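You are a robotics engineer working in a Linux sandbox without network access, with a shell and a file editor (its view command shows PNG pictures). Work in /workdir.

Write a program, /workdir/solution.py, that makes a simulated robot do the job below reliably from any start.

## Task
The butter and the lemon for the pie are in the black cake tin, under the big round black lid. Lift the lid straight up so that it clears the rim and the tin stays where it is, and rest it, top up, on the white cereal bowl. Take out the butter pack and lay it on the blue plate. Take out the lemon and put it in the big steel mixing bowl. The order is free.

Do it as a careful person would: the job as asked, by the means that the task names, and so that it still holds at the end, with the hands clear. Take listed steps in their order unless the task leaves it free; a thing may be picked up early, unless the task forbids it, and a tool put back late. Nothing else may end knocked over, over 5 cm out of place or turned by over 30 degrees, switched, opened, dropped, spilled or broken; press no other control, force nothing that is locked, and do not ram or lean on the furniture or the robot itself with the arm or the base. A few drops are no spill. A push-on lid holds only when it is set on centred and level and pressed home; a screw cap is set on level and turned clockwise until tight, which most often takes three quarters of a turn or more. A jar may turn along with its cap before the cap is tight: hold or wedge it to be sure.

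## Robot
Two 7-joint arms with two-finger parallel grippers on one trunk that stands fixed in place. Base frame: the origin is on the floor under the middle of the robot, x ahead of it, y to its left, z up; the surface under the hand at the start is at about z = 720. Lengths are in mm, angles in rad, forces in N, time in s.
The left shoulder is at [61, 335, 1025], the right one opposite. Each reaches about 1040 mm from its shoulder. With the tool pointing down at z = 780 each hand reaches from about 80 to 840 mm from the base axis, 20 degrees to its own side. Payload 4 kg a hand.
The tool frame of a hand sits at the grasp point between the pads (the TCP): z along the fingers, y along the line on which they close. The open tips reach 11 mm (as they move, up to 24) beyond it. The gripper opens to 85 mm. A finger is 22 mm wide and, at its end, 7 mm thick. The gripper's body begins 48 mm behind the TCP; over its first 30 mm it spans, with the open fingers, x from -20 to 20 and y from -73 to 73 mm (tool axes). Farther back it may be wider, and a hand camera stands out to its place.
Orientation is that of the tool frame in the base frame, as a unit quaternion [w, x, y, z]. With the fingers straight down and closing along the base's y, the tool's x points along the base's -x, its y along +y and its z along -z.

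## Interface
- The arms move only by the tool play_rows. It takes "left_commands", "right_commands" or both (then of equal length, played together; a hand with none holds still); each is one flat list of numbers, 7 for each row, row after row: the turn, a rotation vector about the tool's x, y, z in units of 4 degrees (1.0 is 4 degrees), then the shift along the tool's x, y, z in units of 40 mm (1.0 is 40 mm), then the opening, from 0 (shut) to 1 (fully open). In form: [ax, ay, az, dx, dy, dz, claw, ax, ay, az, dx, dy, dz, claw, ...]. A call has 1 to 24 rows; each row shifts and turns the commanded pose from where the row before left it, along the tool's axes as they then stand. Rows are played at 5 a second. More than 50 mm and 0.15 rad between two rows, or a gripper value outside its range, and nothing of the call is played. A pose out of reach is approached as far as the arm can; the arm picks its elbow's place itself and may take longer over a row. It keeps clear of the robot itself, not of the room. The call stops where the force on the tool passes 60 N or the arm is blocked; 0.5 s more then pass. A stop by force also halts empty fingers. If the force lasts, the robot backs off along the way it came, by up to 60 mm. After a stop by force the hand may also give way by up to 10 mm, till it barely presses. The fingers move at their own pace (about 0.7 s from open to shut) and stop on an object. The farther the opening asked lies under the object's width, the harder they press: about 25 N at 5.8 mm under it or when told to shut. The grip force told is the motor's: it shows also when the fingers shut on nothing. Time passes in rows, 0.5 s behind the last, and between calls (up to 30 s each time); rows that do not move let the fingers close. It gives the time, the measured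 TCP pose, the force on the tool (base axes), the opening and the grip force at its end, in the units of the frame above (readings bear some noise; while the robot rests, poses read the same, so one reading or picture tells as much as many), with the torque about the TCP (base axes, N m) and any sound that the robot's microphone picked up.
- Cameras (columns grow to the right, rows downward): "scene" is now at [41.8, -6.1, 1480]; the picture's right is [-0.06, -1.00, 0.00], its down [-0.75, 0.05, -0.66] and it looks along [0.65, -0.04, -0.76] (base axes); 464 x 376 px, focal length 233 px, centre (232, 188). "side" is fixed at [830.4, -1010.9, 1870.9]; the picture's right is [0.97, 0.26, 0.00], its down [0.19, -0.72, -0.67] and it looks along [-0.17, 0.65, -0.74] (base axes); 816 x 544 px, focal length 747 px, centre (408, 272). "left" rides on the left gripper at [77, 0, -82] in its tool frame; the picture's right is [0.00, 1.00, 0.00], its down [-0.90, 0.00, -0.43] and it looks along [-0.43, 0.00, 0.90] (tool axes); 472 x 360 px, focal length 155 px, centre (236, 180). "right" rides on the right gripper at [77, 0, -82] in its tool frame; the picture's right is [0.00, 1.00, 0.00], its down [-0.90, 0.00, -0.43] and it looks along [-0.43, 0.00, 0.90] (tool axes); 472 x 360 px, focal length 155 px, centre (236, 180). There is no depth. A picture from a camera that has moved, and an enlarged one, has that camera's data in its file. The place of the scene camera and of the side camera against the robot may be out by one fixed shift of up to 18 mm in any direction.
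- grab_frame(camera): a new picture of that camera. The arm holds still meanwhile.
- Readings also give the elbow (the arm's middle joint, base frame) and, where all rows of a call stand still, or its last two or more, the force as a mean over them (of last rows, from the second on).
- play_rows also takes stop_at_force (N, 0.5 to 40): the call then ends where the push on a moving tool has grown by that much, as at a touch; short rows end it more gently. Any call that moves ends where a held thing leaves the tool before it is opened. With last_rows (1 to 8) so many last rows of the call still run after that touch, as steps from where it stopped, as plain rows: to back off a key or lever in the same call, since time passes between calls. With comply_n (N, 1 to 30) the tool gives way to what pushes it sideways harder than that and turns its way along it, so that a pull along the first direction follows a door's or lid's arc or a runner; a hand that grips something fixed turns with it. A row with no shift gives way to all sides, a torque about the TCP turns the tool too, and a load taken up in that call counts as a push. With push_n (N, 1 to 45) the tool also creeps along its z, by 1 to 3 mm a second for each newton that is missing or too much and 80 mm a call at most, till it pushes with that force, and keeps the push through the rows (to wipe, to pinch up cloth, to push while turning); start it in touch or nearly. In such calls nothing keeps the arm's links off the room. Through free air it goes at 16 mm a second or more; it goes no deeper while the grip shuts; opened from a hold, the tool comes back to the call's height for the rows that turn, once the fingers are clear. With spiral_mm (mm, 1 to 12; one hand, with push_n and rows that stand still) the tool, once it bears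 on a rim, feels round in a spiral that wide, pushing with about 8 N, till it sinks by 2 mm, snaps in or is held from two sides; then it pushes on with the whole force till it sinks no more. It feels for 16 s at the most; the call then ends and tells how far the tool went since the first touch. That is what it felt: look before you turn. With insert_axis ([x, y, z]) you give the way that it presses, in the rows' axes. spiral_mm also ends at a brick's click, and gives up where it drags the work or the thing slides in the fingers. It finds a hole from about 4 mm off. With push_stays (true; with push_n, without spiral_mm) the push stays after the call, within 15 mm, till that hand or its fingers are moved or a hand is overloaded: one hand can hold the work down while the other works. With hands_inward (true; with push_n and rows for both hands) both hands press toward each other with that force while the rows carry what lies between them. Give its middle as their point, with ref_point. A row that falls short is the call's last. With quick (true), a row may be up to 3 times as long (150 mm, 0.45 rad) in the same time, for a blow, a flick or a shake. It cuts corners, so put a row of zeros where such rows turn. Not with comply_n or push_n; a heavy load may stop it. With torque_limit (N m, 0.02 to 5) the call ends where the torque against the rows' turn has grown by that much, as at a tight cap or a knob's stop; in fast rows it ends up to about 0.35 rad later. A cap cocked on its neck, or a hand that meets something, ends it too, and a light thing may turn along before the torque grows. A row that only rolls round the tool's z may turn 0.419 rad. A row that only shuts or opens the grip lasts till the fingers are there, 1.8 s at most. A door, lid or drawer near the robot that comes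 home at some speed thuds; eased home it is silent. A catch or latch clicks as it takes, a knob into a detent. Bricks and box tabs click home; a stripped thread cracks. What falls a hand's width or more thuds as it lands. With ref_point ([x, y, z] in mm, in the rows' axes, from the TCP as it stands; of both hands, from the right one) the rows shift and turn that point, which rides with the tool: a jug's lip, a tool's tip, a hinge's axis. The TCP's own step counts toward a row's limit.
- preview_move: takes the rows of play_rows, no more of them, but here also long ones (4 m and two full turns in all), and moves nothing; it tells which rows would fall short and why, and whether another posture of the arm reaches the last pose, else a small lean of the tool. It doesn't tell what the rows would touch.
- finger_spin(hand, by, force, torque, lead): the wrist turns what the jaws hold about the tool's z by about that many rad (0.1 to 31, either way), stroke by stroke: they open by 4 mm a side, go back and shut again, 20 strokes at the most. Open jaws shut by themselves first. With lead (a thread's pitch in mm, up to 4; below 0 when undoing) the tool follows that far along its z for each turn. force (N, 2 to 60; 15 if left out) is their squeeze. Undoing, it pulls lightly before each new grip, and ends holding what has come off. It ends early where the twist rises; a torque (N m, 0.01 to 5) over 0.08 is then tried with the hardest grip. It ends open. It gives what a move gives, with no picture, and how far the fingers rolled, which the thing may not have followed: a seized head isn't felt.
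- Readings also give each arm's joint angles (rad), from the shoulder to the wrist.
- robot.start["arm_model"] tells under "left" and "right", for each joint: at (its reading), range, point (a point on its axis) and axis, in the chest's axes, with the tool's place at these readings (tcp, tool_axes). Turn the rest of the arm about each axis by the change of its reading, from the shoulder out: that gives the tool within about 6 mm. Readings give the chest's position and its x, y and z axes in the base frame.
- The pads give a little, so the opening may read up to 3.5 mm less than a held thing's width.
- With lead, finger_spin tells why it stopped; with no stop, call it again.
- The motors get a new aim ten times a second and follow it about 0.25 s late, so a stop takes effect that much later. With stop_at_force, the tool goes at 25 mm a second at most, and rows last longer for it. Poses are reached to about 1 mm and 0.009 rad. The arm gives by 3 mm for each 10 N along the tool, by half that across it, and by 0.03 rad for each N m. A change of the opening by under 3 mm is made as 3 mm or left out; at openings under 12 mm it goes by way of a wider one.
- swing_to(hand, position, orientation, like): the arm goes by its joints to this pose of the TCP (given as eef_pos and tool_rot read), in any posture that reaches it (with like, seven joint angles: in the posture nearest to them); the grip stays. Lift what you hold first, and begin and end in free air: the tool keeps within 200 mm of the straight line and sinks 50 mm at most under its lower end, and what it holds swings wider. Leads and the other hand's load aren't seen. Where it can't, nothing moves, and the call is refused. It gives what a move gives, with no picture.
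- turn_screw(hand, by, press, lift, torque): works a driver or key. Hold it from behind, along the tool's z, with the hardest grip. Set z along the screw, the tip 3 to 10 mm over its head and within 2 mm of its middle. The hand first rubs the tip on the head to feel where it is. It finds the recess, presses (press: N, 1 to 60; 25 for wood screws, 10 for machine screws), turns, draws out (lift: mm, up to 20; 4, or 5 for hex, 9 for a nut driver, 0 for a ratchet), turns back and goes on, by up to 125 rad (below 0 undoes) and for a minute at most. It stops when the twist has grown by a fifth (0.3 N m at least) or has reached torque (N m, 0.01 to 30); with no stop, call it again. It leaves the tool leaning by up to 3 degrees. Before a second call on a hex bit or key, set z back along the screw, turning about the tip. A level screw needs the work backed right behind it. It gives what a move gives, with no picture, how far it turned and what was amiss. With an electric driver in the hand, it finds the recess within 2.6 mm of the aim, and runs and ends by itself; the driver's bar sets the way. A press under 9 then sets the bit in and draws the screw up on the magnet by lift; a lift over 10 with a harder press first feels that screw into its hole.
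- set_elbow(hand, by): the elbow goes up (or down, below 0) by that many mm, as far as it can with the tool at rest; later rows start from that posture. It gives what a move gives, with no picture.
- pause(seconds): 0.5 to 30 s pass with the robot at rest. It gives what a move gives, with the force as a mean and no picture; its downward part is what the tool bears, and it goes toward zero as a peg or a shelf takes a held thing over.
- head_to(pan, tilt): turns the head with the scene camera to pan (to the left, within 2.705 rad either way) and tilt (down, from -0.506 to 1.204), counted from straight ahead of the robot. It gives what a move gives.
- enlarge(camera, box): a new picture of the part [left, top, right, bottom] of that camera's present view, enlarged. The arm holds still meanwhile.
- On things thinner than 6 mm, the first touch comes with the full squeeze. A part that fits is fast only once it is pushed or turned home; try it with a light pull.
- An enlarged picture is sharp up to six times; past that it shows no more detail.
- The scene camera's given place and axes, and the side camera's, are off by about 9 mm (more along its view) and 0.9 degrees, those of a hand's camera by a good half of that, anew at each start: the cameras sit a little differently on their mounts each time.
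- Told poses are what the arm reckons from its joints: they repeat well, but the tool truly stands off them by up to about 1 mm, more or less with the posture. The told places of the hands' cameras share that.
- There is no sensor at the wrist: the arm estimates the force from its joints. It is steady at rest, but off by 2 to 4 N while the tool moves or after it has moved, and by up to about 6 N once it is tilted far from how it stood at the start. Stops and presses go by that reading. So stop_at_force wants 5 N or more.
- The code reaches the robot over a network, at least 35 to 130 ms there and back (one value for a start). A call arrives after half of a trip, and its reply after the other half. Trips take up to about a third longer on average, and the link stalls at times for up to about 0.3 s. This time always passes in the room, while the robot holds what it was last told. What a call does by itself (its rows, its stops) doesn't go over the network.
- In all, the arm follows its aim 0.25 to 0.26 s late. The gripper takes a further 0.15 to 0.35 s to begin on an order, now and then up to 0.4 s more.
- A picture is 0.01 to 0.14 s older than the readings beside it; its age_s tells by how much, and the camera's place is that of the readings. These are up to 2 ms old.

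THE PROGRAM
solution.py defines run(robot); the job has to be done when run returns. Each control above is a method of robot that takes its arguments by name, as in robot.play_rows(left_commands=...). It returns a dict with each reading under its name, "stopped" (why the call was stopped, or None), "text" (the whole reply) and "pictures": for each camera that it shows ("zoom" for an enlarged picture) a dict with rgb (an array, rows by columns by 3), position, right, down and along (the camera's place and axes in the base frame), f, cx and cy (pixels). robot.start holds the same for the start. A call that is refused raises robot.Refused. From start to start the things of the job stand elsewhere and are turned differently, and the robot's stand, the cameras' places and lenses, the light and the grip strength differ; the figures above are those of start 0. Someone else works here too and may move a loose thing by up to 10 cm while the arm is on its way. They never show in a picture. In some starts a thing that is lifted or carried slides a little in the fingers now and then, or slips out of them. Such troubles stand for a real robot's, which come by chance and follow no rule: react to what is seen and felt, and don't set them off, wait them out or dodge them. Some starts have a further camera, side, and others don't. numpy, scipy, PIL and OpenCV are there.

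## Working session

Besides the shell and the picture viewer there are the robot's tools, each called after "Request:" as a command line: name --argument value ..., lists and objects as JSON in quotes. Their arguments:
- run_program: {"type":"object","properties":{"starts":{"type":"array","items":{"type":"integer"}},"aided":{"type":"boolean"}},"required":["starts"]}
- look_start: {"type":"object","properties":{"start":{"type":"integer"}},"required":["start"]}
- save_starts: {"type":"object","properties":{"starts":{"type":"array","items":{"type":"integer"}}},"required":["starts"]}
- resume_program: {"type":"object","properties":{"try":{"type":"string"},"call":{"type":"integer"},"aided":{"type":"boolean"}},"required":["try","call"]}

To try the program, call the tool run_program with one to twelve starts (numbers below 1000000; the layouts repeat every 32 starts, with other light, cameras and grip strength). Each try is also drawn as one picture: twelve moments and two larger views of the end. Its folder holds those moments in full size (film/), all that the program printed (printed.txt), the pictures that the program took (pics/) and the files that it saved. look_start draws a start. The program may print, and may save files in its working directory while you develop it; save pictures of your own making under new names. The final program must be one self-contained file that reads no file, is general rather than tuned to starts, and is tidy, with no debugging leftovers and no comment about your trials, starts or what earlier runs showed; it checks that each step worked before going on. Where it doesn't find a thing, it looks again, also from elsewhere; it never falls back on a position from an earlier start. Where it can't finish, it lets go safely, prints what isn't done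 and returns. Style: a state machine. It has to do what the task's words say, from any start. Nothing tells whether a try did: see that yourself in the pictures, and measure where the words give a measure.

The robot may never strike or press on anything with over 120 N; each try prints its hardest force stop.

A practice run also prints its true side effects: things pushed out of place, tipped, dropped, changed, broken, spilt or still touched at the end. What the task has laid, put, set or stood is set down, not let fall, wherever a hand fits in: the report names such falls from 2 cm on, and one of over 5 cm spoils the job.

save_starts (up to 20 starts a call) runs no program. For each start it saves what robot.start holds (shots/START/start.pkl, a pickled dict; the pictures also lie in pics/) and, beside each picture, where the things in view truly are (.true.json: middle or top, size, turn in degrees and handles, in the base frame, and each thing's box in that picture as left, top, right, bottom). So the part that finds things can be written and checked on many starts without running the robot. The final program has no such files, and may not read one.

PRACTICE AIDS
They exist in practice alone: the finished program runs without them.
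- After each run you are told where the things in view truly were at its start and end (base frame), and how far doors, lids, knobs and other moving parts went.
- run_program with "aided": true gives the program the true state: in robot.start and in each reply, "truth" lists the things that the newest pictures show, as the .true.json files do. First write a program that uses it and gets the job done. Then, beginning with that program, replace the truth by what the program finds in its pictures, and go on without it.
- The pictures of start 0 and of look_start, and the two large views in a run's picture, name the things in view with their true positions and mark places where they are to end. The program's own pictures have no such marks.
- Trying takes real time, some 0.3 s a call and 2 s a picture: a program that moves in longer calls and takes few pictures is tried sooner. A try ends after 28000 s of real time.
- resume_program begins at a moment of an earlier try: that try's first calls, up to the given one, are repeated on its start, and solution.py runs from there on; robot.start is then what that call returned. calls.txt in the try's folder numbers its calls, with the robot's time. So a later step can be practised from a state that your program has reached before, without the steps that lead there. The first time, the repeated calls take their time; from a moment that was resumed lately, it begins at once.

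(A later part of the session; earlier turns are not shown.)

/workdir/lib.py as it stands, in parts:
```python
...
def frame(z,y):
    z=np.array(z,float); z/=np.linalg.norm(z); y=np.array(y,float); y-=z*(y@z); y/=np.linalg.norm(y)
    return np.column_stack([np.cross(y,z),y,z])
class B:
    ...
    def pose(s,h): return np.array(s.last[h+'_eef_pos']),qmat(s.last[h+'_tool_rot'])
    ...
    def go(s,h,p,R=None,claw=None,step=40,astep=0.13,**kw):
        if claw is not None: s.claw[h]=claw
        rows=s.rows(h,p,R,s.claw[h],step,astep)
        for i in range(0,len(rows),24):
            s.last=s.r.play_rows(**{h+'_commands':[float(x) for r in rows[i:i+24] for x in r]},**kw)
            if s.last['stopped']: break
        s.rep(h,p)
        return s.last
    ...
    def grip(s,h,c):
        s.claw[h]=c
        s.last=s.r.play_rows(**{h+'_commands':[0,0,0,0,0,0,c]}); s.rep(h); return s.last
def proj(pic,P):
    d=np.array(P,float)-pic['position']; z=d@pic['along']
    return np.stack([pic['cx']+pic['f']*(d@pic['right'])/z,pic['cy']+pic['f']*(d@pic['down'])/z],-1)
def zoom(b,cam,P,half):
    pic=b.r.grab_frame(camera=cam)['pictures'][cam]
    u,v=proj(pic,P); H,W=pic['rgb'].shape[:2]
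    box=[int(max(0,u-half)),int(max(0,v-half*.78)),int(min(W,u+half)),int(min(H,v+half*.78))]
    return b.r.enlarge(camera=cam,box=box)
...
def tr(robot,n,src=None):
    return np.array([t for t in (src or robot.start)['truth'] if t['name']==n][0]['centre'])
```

View /workdir/v/m.png

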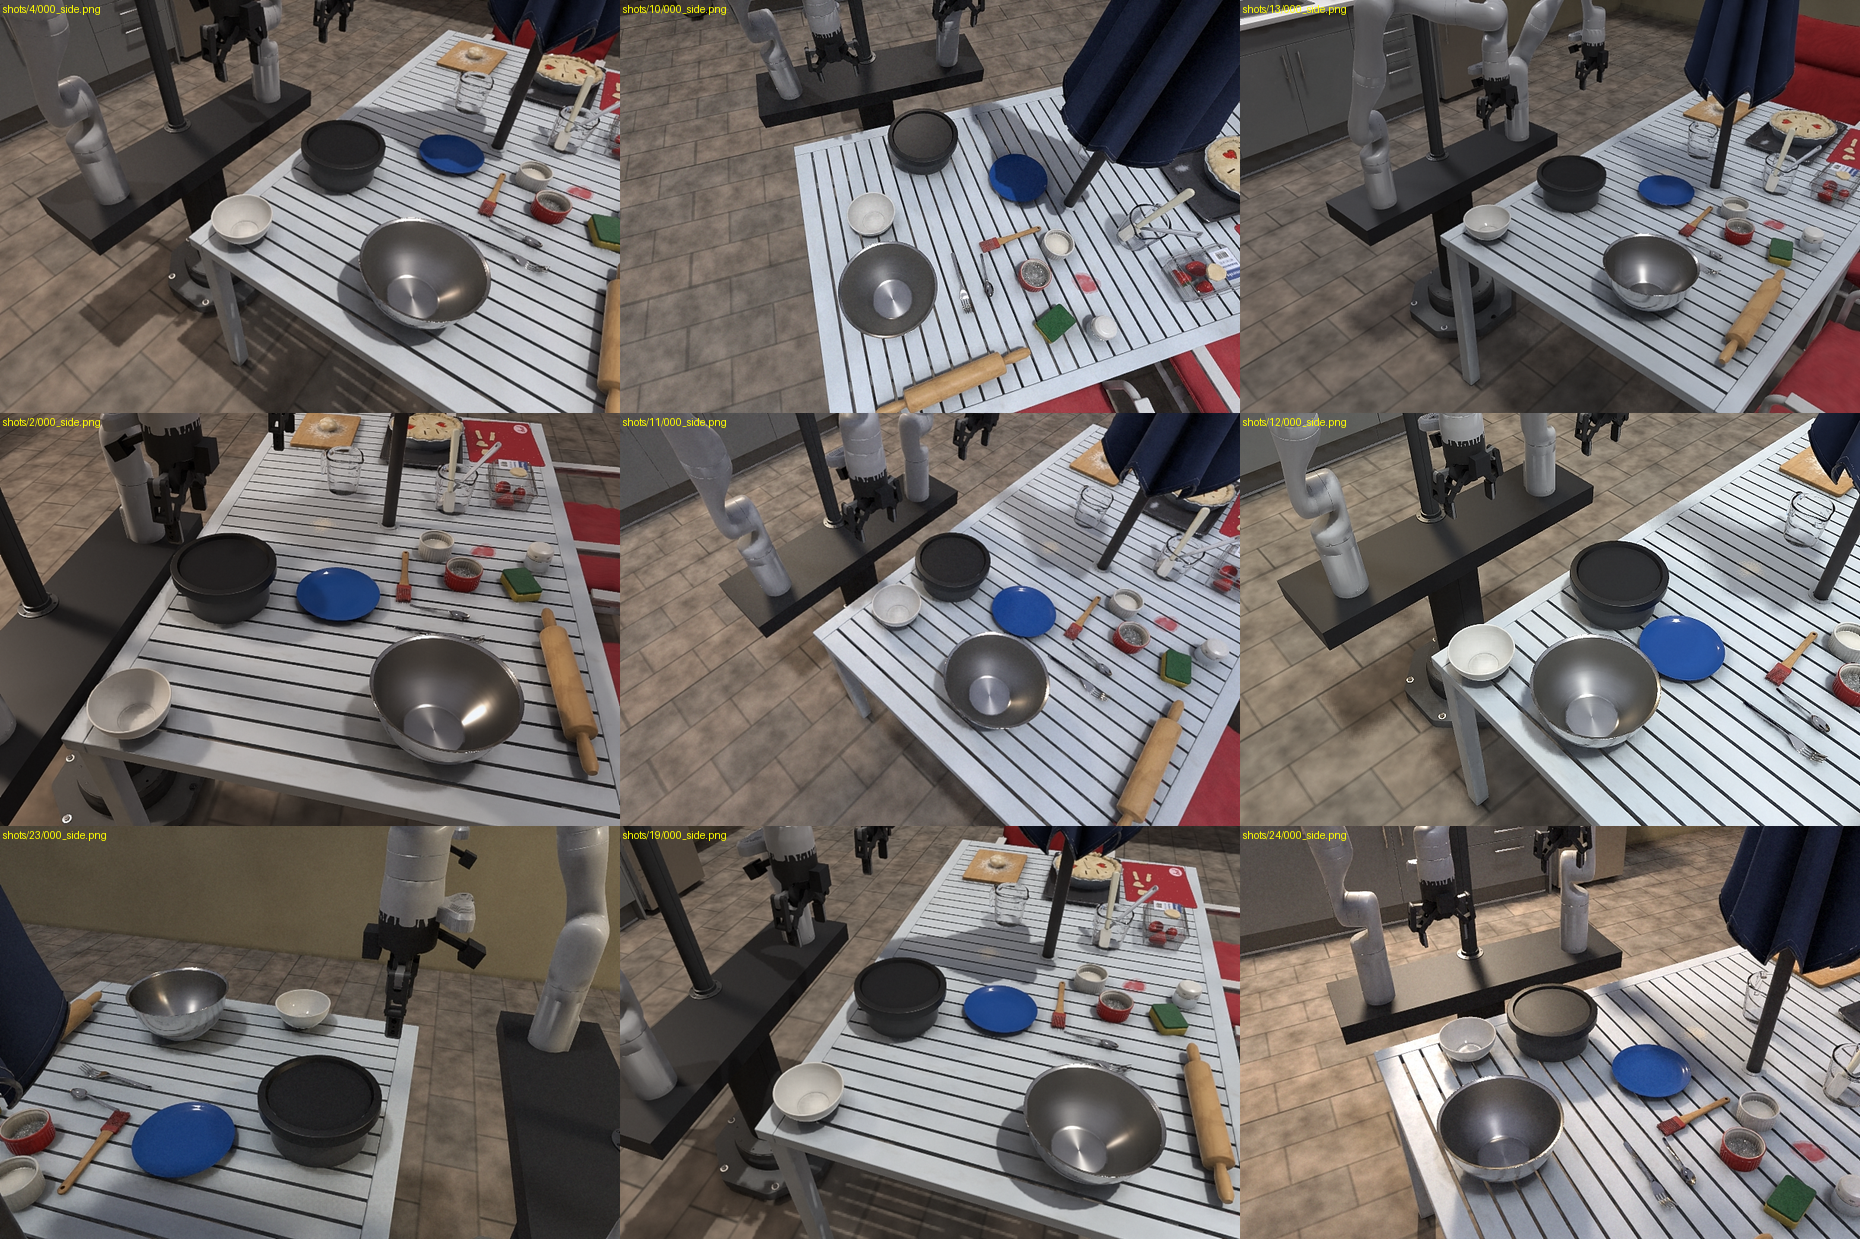

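```bash
cd /workdir; cat > ex.py <<'E'
def run(robot):
    b=B(robot)
    S=tr(robot,'steel mixing bowl')
    b.go('left',[350,420,1050])
    cam=robot.start['pictures']['scene']['position']
    P=np.array([480,-60,960.]); 
    v=P+[0,-100,0]-cam; v/=np.linalg.norm(v)
    z=np.array([0,1.,0]); z-=v*(v@z)
    R=frame(z,v)
    b.go('right',P,R)
    r=zoom(b,'scene',P-110*R[:,2],70)
    np.save('side.npy',dict(p=b.pose('right'),pic=r['pictures']['zoom']))
    R2=R@Rot.from_rotvec([0,0,-np.pi/2]).as_matrix()
    b.go('right',P,R2)
    r=zoom(b,'scene',P-110*R[:,2],70)
    np.save('front.npy',dict(p=b.pose('right'),pic=r['pictures']['zoom']))
    b.go('right',P,R2,claw=58/85); b.grip('right',58/85)
    r=zoom(b,'scene',P-110*R[:,2],70)
    np.save('front58.npy',dict(p=b.pose('right'),pic=r['pictures']['zoom']))
    b.go('right',P,R)
    D=frame([0,0,-1],[0,-1,0])
    b.go('right',[S[0],S[1],920],D,claw=0)
    robot.grab_frame(camera='right')
    for a in (0,-30,-45,-60,-75,-85):
        b.go('right',[S[0]+a,S[1],850],D)
        b.go('right',[S[0]+a,S[1],740],D,step=5,stop_at_force=5)
        print('   probe',a,b.last['right_eef_pos'],b.last['right_ft_force'],b.last['right_ft_torque'])
        p,_=b.pose('right'); b.go('right',[p[0],p[1],850],D)
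E
cat lib.py ex.py > solution.py
```

```text
(no output)
```

Request:
run_program --starts '[12]' --aided true

```text
start 12: the program ran to its end; ended at 63 s after 32 calls; force stops 0; side effects: none; picture: runs/007_start12/film.png
truly, at the start (base frame, mm): pail lid middle [550.0, 150.0, 811.0], turned -90.0 degrees; cereal bowl middle [491.0, -233.0, 754.0], turned 89.0 degrees; side plate middle [768.0, 140.0, 730.0], turned 180.0 degrees; steel mixing bowl middle [756.0, -147.0, 782.0], turned -101.0 degrees; cake tin middle [550.0, 150.0, 757.0], turned -90.0 degrees
truly, at the end (base frame, mm): pail lid middle [550.0, 150.0, 811.0], turned -90.0 degrees; cereal bowl middle [491.0, -233.0, 754.0], turned 89.0 degrees; side plate middle [768.0, 140.0, 730.0], turned 180.0 degrees; steel mixing bowl middle [742.0, -147.0, 782.0], turned -100.0 degrees; cake tin middle [550.0, 150.0, 757.0], turned -90.0 degrees
p None
right to [ 696. -147.  850.] at [695.5, -146.5, 850.4] [0.0, 1.0, -0.001, 0.0] F [0.7, 0.8, 0.9] T [-0.1, 0.21, -0.02] gap 0.0 16.0 q [0.379, 1.025, 0.284, 0.833, -0.251, 1.311, -0.164] stop None
right to [ 696. -147.  740.] at [696.4, -146.7, 763.0] [0.0, 1.0, -0.001, -0.001] F [-1.3, 1.4, 1.1] T [-0.22, -0.19, 0.13] gap 0.0 16.2 q [0.375, 1.126, 0.264, 0.901, -0.262, 1.145, -0.152] stop stopped in row 21 (right hand): the force on the tool changed by as much as was asked; the commanded pose now lies on the row's line, as far along as the tool got
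   probe -60 [696.4, -146.7, 763.0] [-1.3, 1.4, 1.1] [-0.22, -0.19, 0.13]
right to [ 696.4 -146.7  850. ] at [695.3, -147.6, 850.1] [0.002, 1.0, 0.003, 0.002] F [0.6, 0.2, -0.3] T [0.07, 0.17, 0.12] gap 0.0 16.4 q [0.375, 1.019, 0.269, 0.841, -0.234, 1.3, -0.162] stop None
right to [ 681. -147.  850.] at [681.1, -146.5, 849.8] [0.0, 1.0, -0.002, -0.001] F [-0.2, -0.1, -0.3] T [0.16, -0.11, 0.16] gap 0.0 15.8 q [0.387, 0.986, 0.267, 0.916, -0.234, 1.267, -0.169] stop None
right to [ 681. -147.  740.] at [682.0, -145.9, 763.0] [-0.001, 1.0, 0.002, 0.002] F [0.9, 1.1, 3.0] T [-0.12, -0.16, 0.13] gap 0.0 9.7 q [0.384, 1.086, 0.244, 0.995, -0.244, 1.084, -0.15] stop stopped in row 20 (right hand): the force on the tool changed by as much as was asked; the commanded pose now lies on the row's line, as far along as the tool got
   probe -75 [682.0, -145.9, 763.0] [0.9, 1.1, 3.0] [-0.12, -0.16, 0.13]
right to [ 682.  -145.9  850. ] at [680.7, -145.8, 848.2] [0.0, 1.0, 0.002, 0.001] F [-0.4, 1.2, -0.1] T [-0.2, 0.13, 0.08] gap 0.0 16.6 q [0.384, 0.983, 0.251, 0.929, -0.22, 1.251, -0.169] stop None
right to [ 671. -147.  850.] at [671.2, -147.2, 850.9] [-0.002, 1.0, -0.003, -0.002] F [1.9, 1.7, -1.3] T [-0.28, 0.34, 0.09] gap 0.0 16.2 q [0.387, 0.958, 0.251, 0.97, -0.222, 1.239, -0.173] stop None
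right to [ 671. -147.  740.] at [671.0, -147.0, 776.3] [0.0, 1.0, -0.003, 0.0] F [-0.5, 0.4, -0.8] T [-0.1, -0.07, 0.16] gap 0.0 16.3 q [0.389, 1.042, 0.234, 1.044, -0.23, 1.079, -0.164] stop stopped in row 17 (right hand): the force on the tool changed by as much as was asked; the commanded pose now lies on the row's line, as far along as the tool got
   probe -85 [671.0, -147.0, 776.3] [-0.5, 0.4, -0.8] [-0.1, -0.07, 0.16]
right to [ 671. -147.  850.] at [671.3, -147.5, 851.4] [0.001, 1.0, 0.002, -0.002] F [0.3, 1.5, -0.9] T [-0.31, 0.13, 0.09] gap 0.0 16.5 q [0.386, 0.956, 0.239, 0.972, -0.206, 1.237, -0.173] stop None
```

```bash
cd /workdir; d=$(ls -d runs/* | tail -1); echo $d; grep -E "probe" $d/printed.txt; head -8 $d/printed.txt; ls $d $d/pics
```

```text
runs/007_start12
   probe 0 [754.6, -147.5, 748.0] [0.5, 2.0, 1.3] [-0.41, 0.11, 0.1]
   probe -30 [726.3, -147.2, 748.0] [1.1, 0.7, 0.3] [-0.06, 0.17, 0.23]
   probe -45 [711.1, -146.8, 747.8] [0.3, 1.2, 1.4] [-0.24, -0.03, 0.07]
   probe -60 [696.4, -146.7, 763.0] [-1.3, 1.4, 1.1] [-0.22, -0.19, 0.13]
   probe -75 [682.0, -145.9, 763.0] [0.9, 1.1, 3.0] [-0.12, -0.16, 0.13]
   probe -85 [671.0, -147.0, 776.3] [-0.5, 0.4, -0.8] [-0.1, -0.07, 0.16]
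left to [ 350  420 1050] at [349.5, 419.9, 1050.0] [0.001, 0.002, 1.0, -0.003] F [-0.8, -1.7, 0.3] T [0.32, -0.29, 0.23] gap 85.3 0.0 q [-1.592, 0.356, -1.648, 1.819, 0.358, 1.363, 3.009] stop None
right to [480. -60. 960.] at [480.3, -59.7, 959.6] [-0.593, 0.728, 0.218, 0.268] F [-1.0, -1.9, -1.4] T [0.17, 0.23, -0.09] gap 85.3 0.0 q [-0.45, 0.906, -0.517, 2.075, -1.454, 1.026, 2.026] stop None
right to [480. -60. 960.] at [480.5, -59.7, 959.7] [-0.228, 0.361, 0.669, 0.608] F [0.9, -1.3, 0.0] T [0.13, 0.25, 0.18] gap 85.3 0.1 q [-0.822, 1.367, -1.255, 2.063, -0.768, 0.312, 3.081] stop None
right to [480. -60. 960.] at [478.9, -59.8, 959.9] [-0.229, 0.361, 0.669, 0.608] F [0.0, -1.8, -1.0] T [0.2, 0.26, 0.13] gap 58.0 0.0 q [-0.827, 1.374, -1.264, 2.066, -0.74, 0.304, 3.054] stop None
right to None at [479.0, -59.8, 959.8] [-0.228, 0.361, 0.669, 0.608] F [0.1, -1.9, -1.0] T [0.22, 0.26, 0.14] gap 58.0 0.0 q [-0.827, 1.374, -1.264, 2.066, -0.74, 0.304, 3.054] stop None
right to [480. -60. 960.] at [480.9, -60.3, 960.2] [-0.592, 0.73, 0.217, 0.263] F [-1.4, 0.2, -1.1] T [0.31, 0.2, -0.19] gap 58.4 0.2 q [-0.763, 1.21, -1.079, 2.058, -1.098, 0.499, 1.782] stop None
right to [ 756. -147.  920.] at [749.8, -144.9, 921.8] [-0.012, 1.0, 0.006, 0.011] F [0.0, -0.2, 0.7] T [0.02, 0.04, 0.14] gap 0.0 16.4 q [0.26, 1.265, 0.342, 0.038, -0.358, 1.812, -0.239] stop None
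right to [ 756. -147.  850.] at [755.1, -146.2, 850.4] [-0.004, 1.0, 0.002, 0.001] F [0.9, 0.8, -0.2] T [-0.17, 0.07, 0.02] gap 0.0 16.5 q [0.288, 1.288, 0.349, 0.225, -0.344, 1.639, -0.209] stop None
runs/007_start12:
calls.txt
film
film.png
front.npy
front58.npy
pics
printed.txt
side.npy
solution.py

runs/007_start12/pics:
000_left.json
000_left.png
000_right.json
000_right.png
000_scene.json
000_scene.png
000_side.json
000_side.png
004_scene.json
004_scene.png
005_zoom.json
005_zoom.png
007_scene.json
007_scene.png
008_zoom.json
008_zoom.png
011_scene.json
011_scene.png
012_zoom.json
012_zoom.png
016_right.json
016_right.png
```

```bash
cd /workdir; python3 - <<'E'
import numpy as np, cv2
from lib import *
d='runs/007_start12/'
outs=[]
for n,ax in(('side',0),('front',1),('front58',1)):
    D=np.load(d+n+'.npy',allow_pickle=True).item(); p,R=D['p']; pic=D['pic']
    s=3
    a=np.arange(-130,130,1/s); zz=np.arange(-300,40,1/s)
    A,Z=np.meshgrid(a,zz)
    P=p+A[...,None]*R[:,ax]+Z[...,None]*R[:,2]
    uv=proj(pic,P).astype(np.float32)
    im=cv2.remap(pic['rgb'],uv[...,0],uv[...,1],cv2.INTER_CUBIC)
    im=(255*(im/255.)**.6).astype(np.uint8)
    for v in range(-120,130,20):
        x=int((v+130)*s); cv2.line(im,(x,0),(x,im.shape[0]),(0,255,0) if v==0 else (255,255,0),1); cv2.putText(im,str(v),(x+2,12),0,.4,(255,0,0))
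    for v in range(-280,40,20):
        y=int((v+300)*s); cv2.line(im,(0,y),(im.shape[1],y),(0,255,0) if v==0 else (255,255,0),1); cv2.putText(im,str(v),(2,y-2),0,.4,(255,0,0))
    outs.append(im)
Image.fromarray(np.hstack(outs)).save('v/m.png')
E
```

```text
(no output)
```

View /workdir/v/m.png

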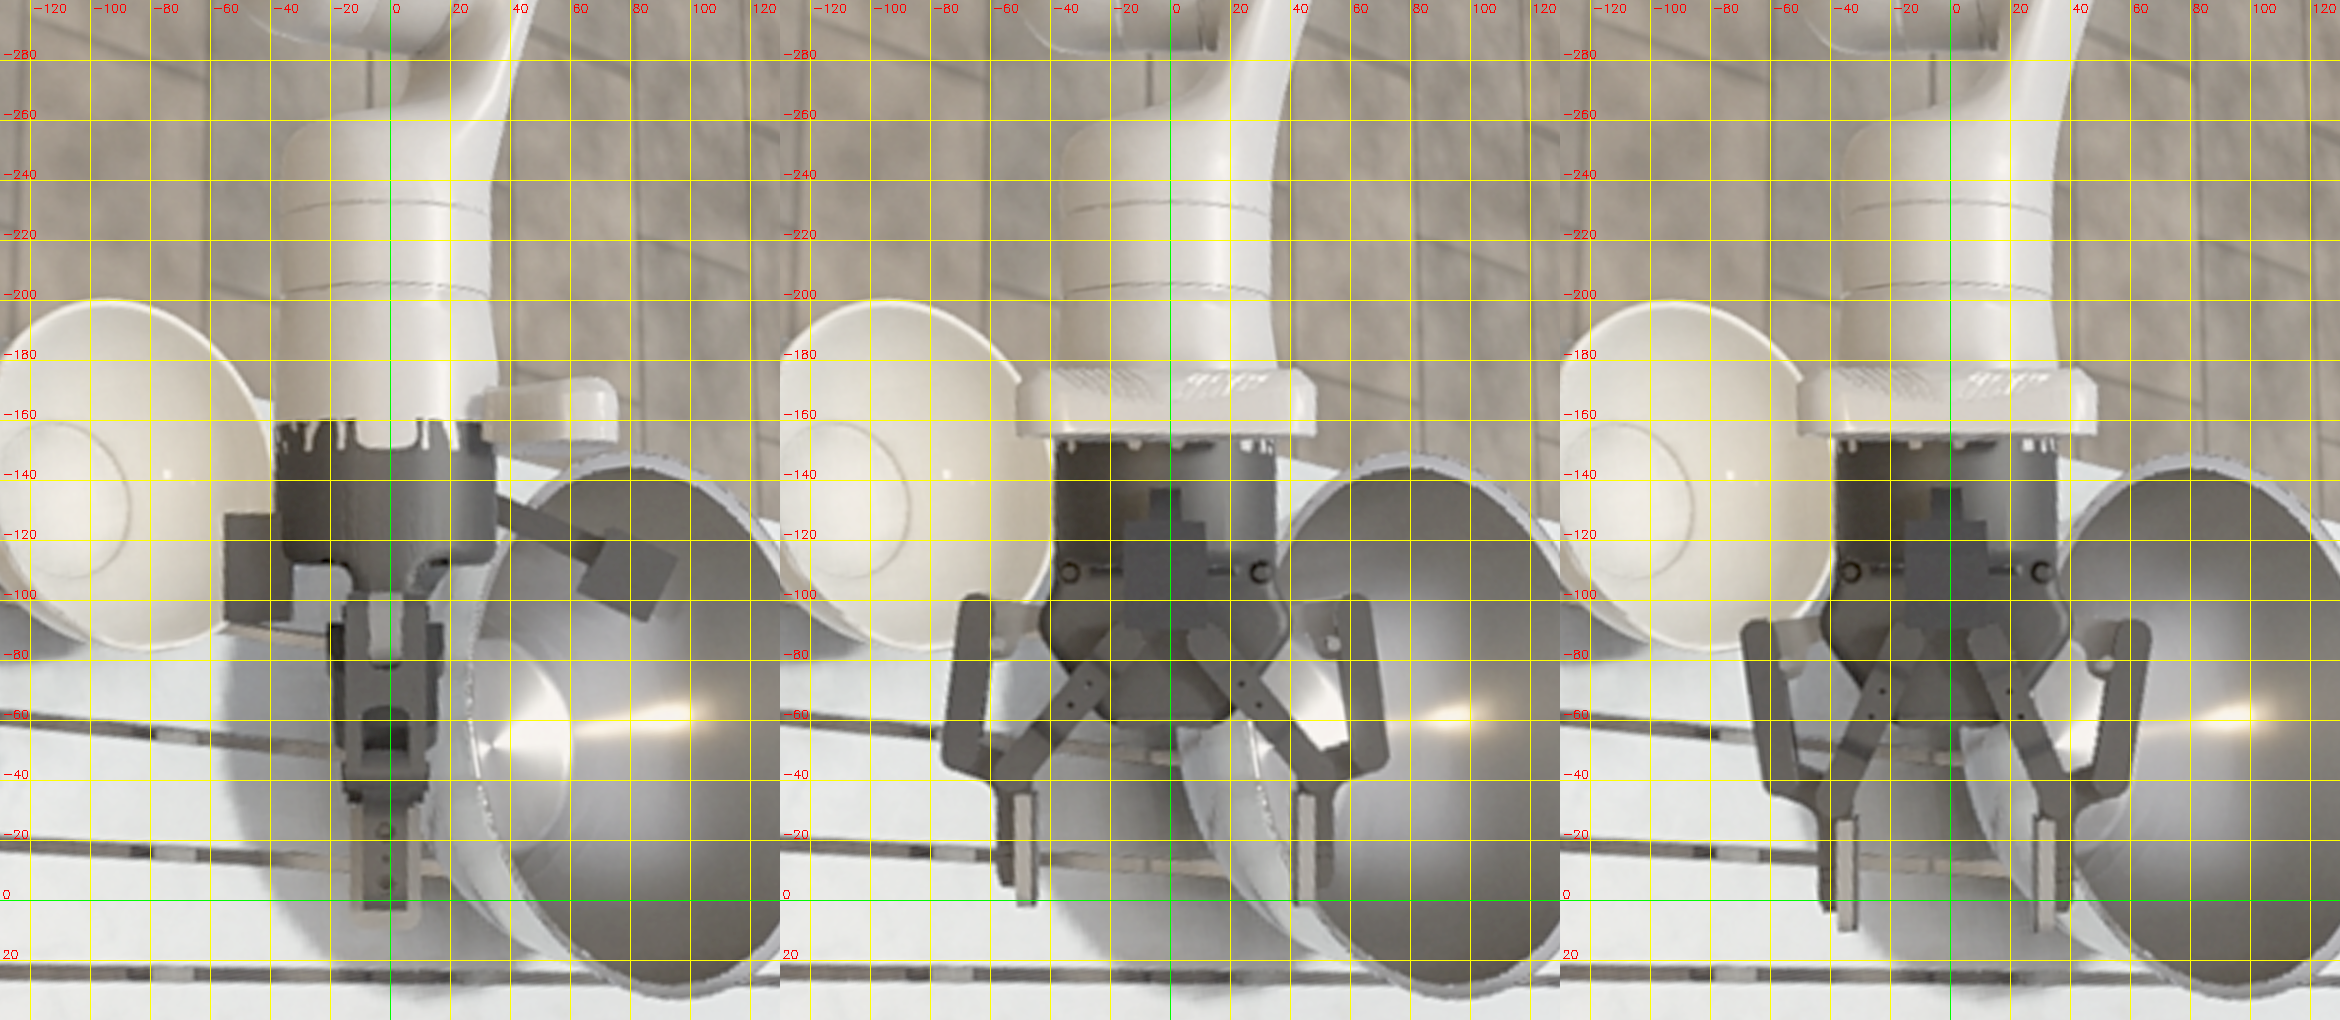

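```bash
cd /workdir; mkdir -p src; cat > src/a_head.py <<'E'
"""Lift the lid off the cake tin onto the cereal bowl, then put the lemon into the steel
bowl and the butter on the blue plate.

The lid is carried by both hands, cradled on their open fingers. The head camera finds
things roughly; the hand cameras, calibrated against the lid, measure them.
Lengths are in mm and angles in rad, in the base frame. A hand pose is the vector
[x, y, z, yaw, lean_x, lean_y]: the yaw of the camera's side of the hand, and the
direction and angle by which the fingers lean from straight down.
"""
import itertools
from collections import namedtuple

import cv2
import numpy as np
from scipy import ndimage
from scipy.optimize import least_squares
from scipy.spatial.transform import Rotation

HANDS = ("left", "right")
UP = np.array([0.0, 0.0, 1.0])
TABLE = 720.0
TRAVEL_Z = 920.0            # a hand and its load pass over everything at this height
deg = np.radians


class Trouble(Exception):
    """A step did not work out."""


def unit(angle):
    return np.array([np.cos(angle), np.sin(angle)])


def bearing(vector):
    return np.arctan2(vector[1], vector[0])


def distance(a, b):
    """Horizontal distance."""
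    return float(np.hypot(a[0] - b[0], a[1] - b[1]))


E
cat > src/b_motion.py <<'E'
# ---------------------------------------------------------------- poses and motion

SHOULDER = {"left": np.array([60.0, 330.0, 1025.0]), "right": np.array([60.0, -330.0, 1025.0])}
WRIST_TO_TCP = 309.5
ARM_SPAN = (280.0, 731.0)                               # shoulder to wrist
MIDDLE_YAW = {"left": deg(320), "right": deg(40)}       # the middle of the last joint's range
YAW_SPAN = deg(125)
FULL_GAP = 85.0
PARK = {"left": np.array([350.0, 400.0, 1060.0, deg(230), 0.0, 0.0]),
        "right": np.array([350.0, -420.0, 1060.0, deg(130), 0.0, 0.0])}


def axes(pose):
    """The tool's axes, as columns."""
    c, s = unit(pose[3])
    upright = np.array([[c, s, 0.0], [s, -c, 0.0], [0.0, 0.0, -1.0]])
    return Rotation.from_rotvec([pose[5], -pose[4], 0.0]).as_matrix() @ upright


def hand_yaw(hand, yaw):
    """The same direction, counted within the hand's own range."""
    return MIDDLE_YAW[hand] + (yaw - MIDDLE_YAW[hand] + np.pi) % (2 * np.pi) - np.pi


def pose_from_axes(hand, position, tool):
    z = tool[:, 2]
    lean = unit(bearing(z)) * np.arccos(np.clip(-z[2], -1, 1))
    upright = Rotation.from_rotvec([-lean[1], lean[0], 0.0]).as_matrix() @ tool
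    return np.array([*position, hand_yaw(hand, bearing(upright[:, 0])), *lean])


def pose_with(point, in_tool, yaw, lean):
    """The pose that brings a point of the tool frame to a point of the room."""
    pose = np.array([0.0, 0.0, 0.0, yaw, *lean])
    pose[:3] = point - axes(pose) @ in_tool
    return pose


def raised(pose, by):
    return pose + np.array([0, 0, by, 0, 0, 0])


def arm_stretch(hand, pose):
    return np.linalg.norm(pose[:3] - WRIST_TO_TCP * axes(pose)[:, 2] - SHOULDER[hand])


def reach_margin(hand, pose):
    """How far the wrist stays within the arm's span; negative if the pose is out of reach."""
    if abs(pose[3] - MIDDLE_YAW[hand]) > YAW_SPAN:
        return -100.0
    stretch = arm_stretch(hand, pose)
    return min(stretch - ARM_SPAN[0], ARM_SPAN[1] - stretch)


def within_reach(hand, pose):
    """The pose, drawn toward the shoulder if it lies too far out."""
    pose = pose.copy()
    while arm_stretch(hand, pose) > ARM_SPAN[1]:
        pose[:2] += 2.0 * unit(bearing(SHOULDER[hand] - pose[:3]))
    return pose


def eased(rows):
    """Fractions of a way that starts and ends gently; no step is over 1.5 / rows."""
    u = np.linspace(0, 1, max(int(np.ceil(rows)), 1) + 1)
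    return 3 * u ** 2 - 2 * u ** 3


class Arms:
    """Moves the hands and keeps the newest readings."""

    def __init__(self, robot):
        self.robot = robot
        self.now = robot.start
        self.opening = {hand: min(self.gap(hand), FULL_GAP) for hand in HANDS}

    def pose(self, hand):
        w, x, y, z = self.now[hand + "_tool_rot"]
        return pose_from_axes(hand, self.now[hand + "_eef_pos"], Rotation.from_quat([x, y, z, w]).as_matrix())

    def gap(self, hand):
        return self.now[hand + "_finger_gap"]

    def force(self, hand):
        return np.array(self.now[hand + "_ft_force"])

    def rows(self, hand, path):
        rows = []
        for a, b in zip(path, path[1:]):
            tool = axes(a)
            turn = Rotation.from_matrix(tool.T @ axes(b)).as_rotvec() / deg(4)
            rows.append([*turn, *(tool.T @ (b[:3] - a[:3]) / 40), self.opening[hand] / FULL_GAP])
        return np.array(rows)

    def follow(self, paths, **options):
        """Play paths of equal length, each from its first pose on. True if nothing stopped them."""
        rows = {hand: self.rows(hand, path) for hand, path in paths.items()}
        count = len(next(iter(rows.values())))
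        for part in np.array_split(np.arange(count), -(-count // 24)):
            commands = {hand + "_commands": rows[hand][part].ravel().tolist() for hand in rows}
            self.now = self.robot.play_rows(**commands, **options)
            if self.now["stopped"]:
                return False
        return True

    def attempt(self, goals, step=45.0, **options):
        """Move the hands straight to their goals. True if they got there."""
        starts = {hand: self.pose(hand) for hand in goals}
        ways = {hand: goals[hand] - starts[hand] for hand in goals}
        rows = max(max(np.linalg.norm(way[:3]) / step, (abs(way[3]) + np.hypot(*way[4:])) / 0.14)
                   for way in ways.values())
        paths = {hand: [starts[hand] + s * ways[hand] for s in eased(1.5 * rows)] for hand in goals}
        return self.follow(paths, **options) and self.near(goals)

    def near(self, goals, tolerance=5.0):
        errors = [self.pose(hand) - goal for hand, goal in goals.items()]
        return all(np.linalg.norm(e[:3]) < tolerance and np.abs(e[3:]).max() < 0.05 for e in errors)

    def move(self, goals, step=45.0):
        """Move the hands through free air; a move that merely falls short is tried once more."""
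        for _ in range(2):
            if self.attempt(goals, step):
                return
            if self.now["stopped"]:
                break
        raise Trouble("a hand did not get to its place: %s" % (self.now["stopped"] or "out of reach"))

    def rise(self, hands):
        """Bring those of the hands that are low straight up to the travelling height."""
        poses = {hand: self.pose(hand) for hand in hands}
        goals = {hand: within_reach(hand, raised(pose, TRAVEL_Z - pose[2]))
                 for hand, pose in poses.items() if pose[2] < TRAVEL_Z - 10}
        if goals:
            self.move(goals, step=35.0)

    def park(self, hands=HANDS):
        self.rise(hands)
        goals = {hand: PARK[hand] for hand in hands if not self.near({hand: PARK[hand]})}
        if goals:
            self.move(goals)

    def set_gap(self, hand, gap):
        self.opening[hand] = float(np.clip(gap, 0, FULL_GAP))
        self.follow({hand: [self.pose(hand)] * 2})


E
cat > src/c_plan.py <<'E'
# ---------------------------------------------------------------- shapes and clearance

# Round things, as (radius, height over their foot) from the rim down.
Round = namedtuple("Round", "name rings")
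LID = Round("lid", ((119.5, 31.0), (121.0, 28.0), (120.0, 3.0)))
TIN = Round("cake tin", ((104.5, 75.0), (100.0, 3.0)))
CEREAL_BOWL = Round("cereal bowl", ((74.5, 67.0), (69.0, 42.0), (56.0, 18.0), (36.0, 0.0)))
PLATE = Round("plate", ((99.5, 19.0), (60.0, 0.0)))
STEEL_BOWL = Round("steel bowl", ((129.0, 124.0), (114.0, 80.0), (98.0, 48.0), (78.0, 20.0), (58.0, 0.0)))
TIN_TOP, CEREAL_BOWL_TOP = TABLE + 75.0, TABLE + 68.0
FLOOR = TABLE + 4.0                                     # inside the tin and the steel bowl
PLATE_FLOOR = TABLE + 9.0
TIN_INSIDE = ((95.0, FLOOR), (100.0, TIN_TOP))
STEEL_BOWL_INSIDE = ((56.0, FLOOR), (71.0, TABLE + 19), (82.0, TABLE + 32), (96.0, TABLE + 54),
                     (109.0, TABLE + 80), (118.0, TABLE + 103), (124.0, TABLE + 125))
CAMERA_IN_TOOL = np.array([77.0, 0.0, -82.0])


def tip_length(gap):
    """How far the finger tips reach beyond the TCP."""
    return np.sqrt(57.0 ** 2 - (gap / 2 - 5.2) ** 2) - 32.1


def hand_points(gap):
    """Points on the outline of the hand, in the tool frame."""
    h, tip = gap / 2, tip_length(gap)
    bars = (  # half width in x, then the two ends as (y, z)
        (11, (h, tip), (h, tip - 38)), (11, (h + 7.5, tip), (h + 7.5, tip - 38)),
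        (8, (h + 13.5, tip - 7), (h + 13.5, tip - 40)), (15, (h + 16, tip - 42), (h + 32.5, tip - 47)),
        (15, (h + 32.5, tip - 47), (62 + gap / 9, tip - 100)), (20, (h + 8, tip - 45), (13, -78)),
        (20, (0, -50), (22, -50)), (20, (42, -80), (38, -103)))
    points = [(x, side * y, z) for half, a, b in bars for y, z in np.linspace(a, b, 6)
              for x in (-half, 0, half) for side in (-1, 1)]
    points += [(*(37.5 * unit(angle)), z) for angle in deg(np.arange(0, 360, 22.5)) for z in range(-103, -240, -12)]
    points += itertools.product((-54,), (-18, 0, 18), (-84, -96, -108, -120))
    points += itertools.product((63, 97), (-14, 14), (-84, -115))
    points += itertools.product((77,), (-48, 0, 48), (-144, -167))
    return np.array(points, float)


def placed(points, pose):
    return pose[:3] + points @ axes(pose).T


def corner_distance(a, b):
    """Signed distance from a convex corner, given the distances from its two faces."""
    return np.hypot(np.maximum(a, 0), np.maximum(b, 0)) + np.minimum(np.maximum(a, b), 0)


def solid(thing, at):
    """A function that gives the distance of points from a round thing standing at a place."""
    radius, top = max(ring[0] for ring in thing.rings), at[2] + thing.rings[0][1] + 1
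    return lambda p: corner_distance(np.hypot(*(p[:, :2] - at[:2]).T) - radius, p[:, 2] - top)


def hollow(inside, at):
    """A function that gives the distance of points from the wall of a vessel that they reach into."""
    radii, heights = np.array(inside).T
    slope = np.gradient(radii, heights)

    def gap(p):
        r = np.hypot(*(p[:, :2] - at[:2]).T)
        to_wall = (np.interp(p[:, 2], heights, radii) - r) / np.hypot(1, np.interp(p[:, 2], heights, slope))
        return np.minimum(corner_distance(to_wall, p[:, 2] - heights[-1]), p[:, 2] - heights[0])
    return gap


def clearance(points, obstacles):
    return min([points[:, 2].min() - TABLE] + [obstacle(points).min() for obstacle in obstacles])


def view_pose(hand, target, away, yaw=None):
    """The most upright pose within reach from which the hand's camera sees the target, clear of the fingers."""
    outward = bearing(target - SHOULDER[hand])
    yaw = hand_yaw(hand, PARK[hand][3] if yaw is None else yaw)
    in_tool = CAMERA_IN_TOOL + away * np.array([-0.1, 0.0, 1.0])
    for lean in deg(np.arange(0, 56, 4)):
        pose = pose_with(target, in_tool, yaw, lean * unit(outward))
        pose[2] = max(pose[2], TRAVEL_Z)
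        if arm_stretch(hand, pose) < ARM_SPAN[1] - 20:
            break
    return within_reach(hand, pose)


# ---------------------------------------------------------------- planning: the lid

CRADLE_LEAN = deg(40)
CRADLE_DROP = 9.0           # the TCPs are this much below the underside of the lid as it is taken,
CRADLE_SEAT = 15.5          # and this much once it is wedged between fingers and knuckles
CLEAR, UNDER, WEDGED = 138.0, 115.0, 102.0      # from the lid's axis to the TCPs
CARRY_Z = TABLE + 155.0     # of the TCPs


def cradle(place):
    """Both hands' poses about the lid; place is [x, y, height of the TCPs, turn, spread]."""
    x, y, z, turn, spread = place
    poses = {}
    for hand, yaw in (("left", deg(270) + turn), ("right", deg(90) + turn)):
        poses[hand] = np.array([*(np.array([x, y]) - spread * unit(yaw)), z, yaw, *(CRADLE_LEAN * unit(yaw))])
    return poses


def cradle_turn(at, obstacles):
    """How to turn the pair of hands about a lid at this place, so that both reach and fit in."""
    points = hand_points(FULL_GAP)
    best = (-np.inf, 0.0)
    for turn in deg(np.arange(-60, 76, 3)):
        room, reach = np.inf, np.inf
        for z, spread in itertools.product((at[2] - CRADLE_SEAT, CARRY_Z), (CLEAR, WEDGED)):
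            for hand, pose in cradle((*at[:2], z, turn, spread)).items():
                room = min(room, clearance(placed(points, pose), obstacles))
                reach = min(reach, reach_margin(hand, pose))
        if room > 2 and reach > 0:
            best = max(best, (min(room, 15) + min(reach, 50) / 8 - 4 * abs(turn), turn))
    if best[0] == -np.inf:
        raise Trouble("both hands cannot get at the lid there")
    return best[1]


E
cat > t_plan.py <<'E'
import json,glob,time
exec(open('src/a_head.py').read()+open('src/b_motion.py').read()+open('src/c_plan.py').read())
def lay(i):
    T={}
    for f in glob.glob(f'shots/{i}/pics/*.true.json'):
        for t in json.load(open(f))['things']: T[t['name']]=np.array([*t['centre'][:2],720.])
    return T
if __name__=='__main__':
  for i in range(32):
    T=lay(i); t0=time.time()
    tin,cb,sb,pl=[solid(a,T[n]) for a,n in((TIN,'cake tin'),(CEREAL_BOWL,'cereal bowl'),(STEEL_BOWL,'steel mixing bowl'),(PLATE,'side plate'))]
    o=[]
    for at,obs in((T['pail lid']+75*UP,[cb,sb,pl]),(T['cereal bowl']+68*UP,[tin,sb,pl])):
        try:
            t=cradle_turn(at,obs)
            c=cradle((*at[:2],at[2]-15.5,t,CLEAR));c2=cradle((*at[:2],at[2]-15.5,t,WEDGED))
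            o.append((round(np.degrees(t)),round(min(clearance(placed(hand_points(85),p),obs) for p in [*c.values(),*c2.values()])),[round(arm_stretch(h,p)) for h,p in c.items()]))
        except Trouble: o.append(None)
    print(i,o,round(time.time()-t0,2))
E
python3 t_plan.py
```

```text
0 [(0, 31, [444, 442]), (9, 17, [414, 503])] 0.09
1 [(0, 24, [453, 450]), (21, 19, [313, 509])] 0.09
2 [(0, 44, [330, 323]), (3, 37, [323, 357])] 0.09
3 [(0, 44, [330, 323]), (54, 37, [338, 504])] 0.09
4 [(0, 44, [467, 463]), (0, 27, [429, 436])] 0.09
5 [(0, 43, [330, 323]), (-9, 17, [478, 380])] 0.09
6 [(0, 44, [453, 450]), (0, 22, [502, 509])] 0.09
7 [(0, 44, [444, 442]), (0, 37, [608, 616])] 0.09
8 [(0, 33, [453, 450]), (9, 18, [392, 486])] 0.09
9 [(-36, 16, [689, 332]), None] 0.09
10 [(0, 44, [453, 450]), (0, 37, [680, 683])] 0.09
11 [(-6, 5, [438, 367]), (66, 27, [328, 679])] 0.09
12 [(0, 33, [515, 511]), (0, 37, [487, 494])] 0.09
13 [(0, 44, [467, 463]), (0, 17, [430, 436])] 0.09
14 [(0, 44, [453, 450]), (0, 37, [608, 614])] 0.09
15 [(-6, 16, [487, 416]), (36, 17, [289, 594])] 0.09
16 [(0, 44, [453, 450]), (0, 30, [544, 551])] 0.09
17 [(0, 24, [453, 450]), (18, 19, [385, 559])] 0.09
18 [(0, 44, [330, 323]), (0, 24, [337, 345])] 0.09
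19 [(0, 44, [453, 450]), (0, 33, [446, 454])] 0.09
20 [(0, 16, [453, 450]), (54, 37, [326, 677])] 0.09
21 [(0, 44, [453, 450]), (0, 23, [465, 473])] 0.09
22 [(0, 44, [502, 499]), (0, 33, [569, 576])] 0.09
23 [(0, 44, [502, 499]), (0, 37, [691, 697])] 0.09
24 [(-9, 5, [446, 341]), (57, 19, [329, 631])] 0.09
25 [(0, 44, [394, 392]), (0, 37, [642, 649])] 0.1
26 [(0, 20, [453, 450]), (57, 37, [335, 672])] 0.09
27 [(0, 44, [453, 450]), (-3, 21, [591, 563])] 0.09
28 [(0, 44, [444, 442]), (0, 31, [647, 652])] 0.09
29 [(0, 44, [420, 415]), (0, 33, [405, 413])] 0.09
30 [(0, 43, [467, 463]), (-9, 16, [549, 454])] 0.09
31 [(3, 12, [498, 528]), None] 0.09
```

```bash
cd /workdir; python3 - <<'E'
s=open('src/c_plan.py').read()
i=s.index('# ---------------------------------------------------------------- planning: the lid')
s=s[:i]+'''# ---------------------------------------------------------------- planning: the lid

CRADLE_LEAN = deg(40)
# Stances of the two hands: the TCPs' height over the lid's underside, and their distance from its axis.
HOVER = (150.0, 144.0)
READY = (26.0, 144.0)       # beside the lid, in line with the next
UNDER = (-8.5, 115.0)       # tips under its edge, clear of the tin
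WEDGED = (-15.5, 102.0)     # the lid sits between fingers and knuckles
LOOSE = (-18.0, 105.0)      # just off the lid
CARRY_Z = TABLE + 170.0     # of the lid's underside


def cradle(at, turn, stance):
    """Both hands' poses about a lid whose underside is centred at a point."""
    poses = {}
    for hand, yaw in (("left", deg(270) + turn), ("right", deg(90) + turn)):
        inward = unit(yaw)
        poses[hand] = np.array([*(at[:2] - stance[1] * inward), at[2] + stance[0], yaw, *(CRADLE_LEAN * inward)])
    return poses


def plan_cradle(places, stances, obstacles):
    """Choose a place for the lid (the first is the best) and the turn of the pair of hands about it."""
    points = hand_points(FULL_GAP)
    options = []
    for at, turn in itertools.product(places, deg(np.arange(-60, 76, 3))):
        poses = [item for stance in (READY, *stances) for item in cradle(at, turn, stance).items()]
        room = min(clearance(placed(points, pose), obstacles) for _, pose in poses)
        poses += cradle(np.array([*at[:2], CARRY_Z]), turn, READY).items()
        reach = min(reach_margin(*item) for item in poses)
        if room > 2 and reach > 0:
            merit = min(room, 12) + min(reach, 50) / 8 - 5 * abs(turn) - 0.6 * distance(at, places[0])
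            options.append((merit, at, turn))
    if not options:
        raise Trouble("the two hands cannot both get to the lid's place")
    return max(options, key=lambda option: option[0])[1:]


'''
open('src/c_plan.py','w').write(s)
s=open('t_plan.py').read()
s=s[:s.index('    o=[]')]+'''    o=[]
    away=np.array([*unit(bearing(T['cereal bowl']-T['cake tin'])),0])
    for pls,st,obs in(([T['pail lid']+75*UP],[UNDER],[cb,sb,pl]),([T['cereal bowl']+68*UP+k*away for k in (0,4,8,12,16)],[WEDGED,LOOSE],[tin,sb,pl])):
        try:
            at,t=plan_cradle(pls,st,obs)
            c=cradle(at,t,st[-1])
            o.append((round(np.degrees(t)),round(distance(at,pls[0])),round(min(clearance(placed(hand_points(85),p),obs) for p in c.values())),[round(arm_stretch(h,p)) for h,p in c.items()]))
        except Trouble: o.append(None)
    print(i,o,round(time.time()-t0,2))
'''
open('t_plan.py','w').write(s)
E
python3 t_plan.py
```

```text
0 [(0, 0, 51, [441, 445]), (0, 0, 19, [473, 443])] 0.18
1 [(0, 0, 40, [448, 455]), (3, 0, 13, [404, 408])] 0.18
2 [(0, 0, 51, [319, 334]), (0, 0, 35, [359, 322])] 0.18
3 [(0, 0, 51, [319, 334]), (54, 0, 35, [354, 475])] 0.18
4 [(0, 0, 51, [460, 470]), (0, 0, 35, [446, 421])] 0.18
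5 [(0, 0, 51, [319, 334]), (0, 0, 25, [438, 421])] 0.18
6 [(0, 0, 51, [448, 455]), (0, 0, 35, [520, 493])] 0.18
7 [(0, 0, 51, [441, 445]), (0, 0, 35, [627, 598])] 0.18
8 [(0, 0, 51, [448, 455]), (0, 0, 23, [452, 426])] 0.18
9 [(0, 0, 22, [497, 504]), (6, 16, 3, [519, 563])] 0.19
10 [(0, 0, 51, [448, 455]), (0, 0, 35, [687, 677])] 0.18
11 [(0, 0, 14, [399, 407]), (66, 0, 35, [348, 651])] 0.18
12 [(0, 0, 47, [508, 517]), (0, 0, 35, [503, 478])] 0.18
13 [(0, 0, 51, [460, 470]), (0, 0, 35, [446, 422])] 0.18
14 [(0, 0, 51, [448, 455]), (0, 0, 35, [622, 601])] 0.18
15 [(0, 0, 28, [448, 455]), (33, 0, 16, [324, 559])] 0.18
16 [(0, 0, 51, [448, 455]), (0, 0, 35, [561, 535])] 0.18
17 [(0, 0, 44, [448, 455]), (0, 0, 14, [481, 457])] 0.18
18 [(0, 0, 51, [319, 334]), (0, 0, 35, [358, 325])] 0.18
19 [(0, 0, 51, [448, 455]), (0, 0, 35, [465, 435])] 0.18
20 [(0, 0, 28, [448, 455]), (54, 0, 35, [355, 649])] 0.18
21 [(0, 0, 51, [448, 455]), (0, 0, 35, [484, 455])] 0.18
22 [(0, 0, 51, [497, 504]), (0, 0, 35, [586, 561])] 0.18
23 [(0, 0, 51, [497, 504]), (0, 0, 35, [705, 684])] 0.18
24 [(-3, 0, 12, [408, 379]), (60, 0, 34, [364, 611])] 0.18
25 [(0, 0, 51, [391, 396]), (0, 0, 35, [660, 632])] 0.18
26 [(0, 0, 28, [448, 455]), (27, 0, 13, [341, 539])] 0.18
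27 [(0, 0, 51, [448, 455]), (0, 0, 35, [588, 567])] 0.18
28 [(0, 0, 51, [441, 445]), (0, 0, 35, [659, 640])] 0.18
29 [(0, 0, 51, [412, 424]), (0, 0, 35, [424, 395])] 0.18
30 [(0, 0, 51, [460, 470]), (0, 0, 34, [512, 492])] 0.18
31 [(0, 0, 27, [508, 517]), (0, 12, 4, [518, 507])] 0.19
```

```bash
cd /workdir; cat > ex.py <<'E'
def tr(src,n):
    l=[t for t in src['truth'] if t['name']==n]
    return l[0] if l else None
def rep(a,tag):
    L=a.now
    print(tag,[ (np.round(a.pose(h)[:3],1).tolist(),L[h+'_ft_force']) for h in HANDS],[(t['name'][:4],t['centre'],t['tilt']) for t in L['truth'] if t['name'][:4] in('pail','cake')],L['stopped'])
def glide(a,A,B,n,**kw):
    return a.follow({h:[A[h]+s*(B[h]-A[h]) for s in eased(n)] for h in HANDS},**kw)
def run(robot):
    global CRADLE_LEAN
    a=Arms(robot)
    CRADLE_LEAN=deg(33)
    at=np.array([*tr(robot.start,'pail lid')['centre'][:2],795.])
    a.move(cradle(at,0,HOVER)); a.move(cradle(at,0,(32,139)))
    a.move(cradle(at,0,(-6,115)),step=10)
    cur=cradle(at,0,(-6,115))
    for st in [(-6,r) for r in (113,112,111,110,109,108,107,112.5)]+[(10,112.5),(40,112.5)]+[(40,r) for r in (110,108,106,104,102,100,99,98)]:
        nx=cradle(at,0,st); glide(a,cur,nx,3); cur=nx; rep(a,st)
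    for st in [(40,102),(-10,102),(-10,112)]:
        nx=cradle(at,0,st); glide(a,cur,nx,8); cur=nx; rep(a,st)
    a.move(cradle(at,0,(32,139)));a.move(cradle(at,0,HOVER))
    r=robot.preview_move(left_commands=[0,0,0,0,0,1,1]); print(r['text'],r.keys())
    r=robot.preview_move(left_commands=[0,0,0,0,-20,0,1]); print(r['text'],r.keys())
    a.attempt({'right':np.array([950,-200,1000,deg(90),0,0])}); print(a.now['text'],a.now['stopped'])
E
cat src/a_head.py src/b_motion.py src/c_plan.py ex.py > solution.py
```

```text
(no output)
```

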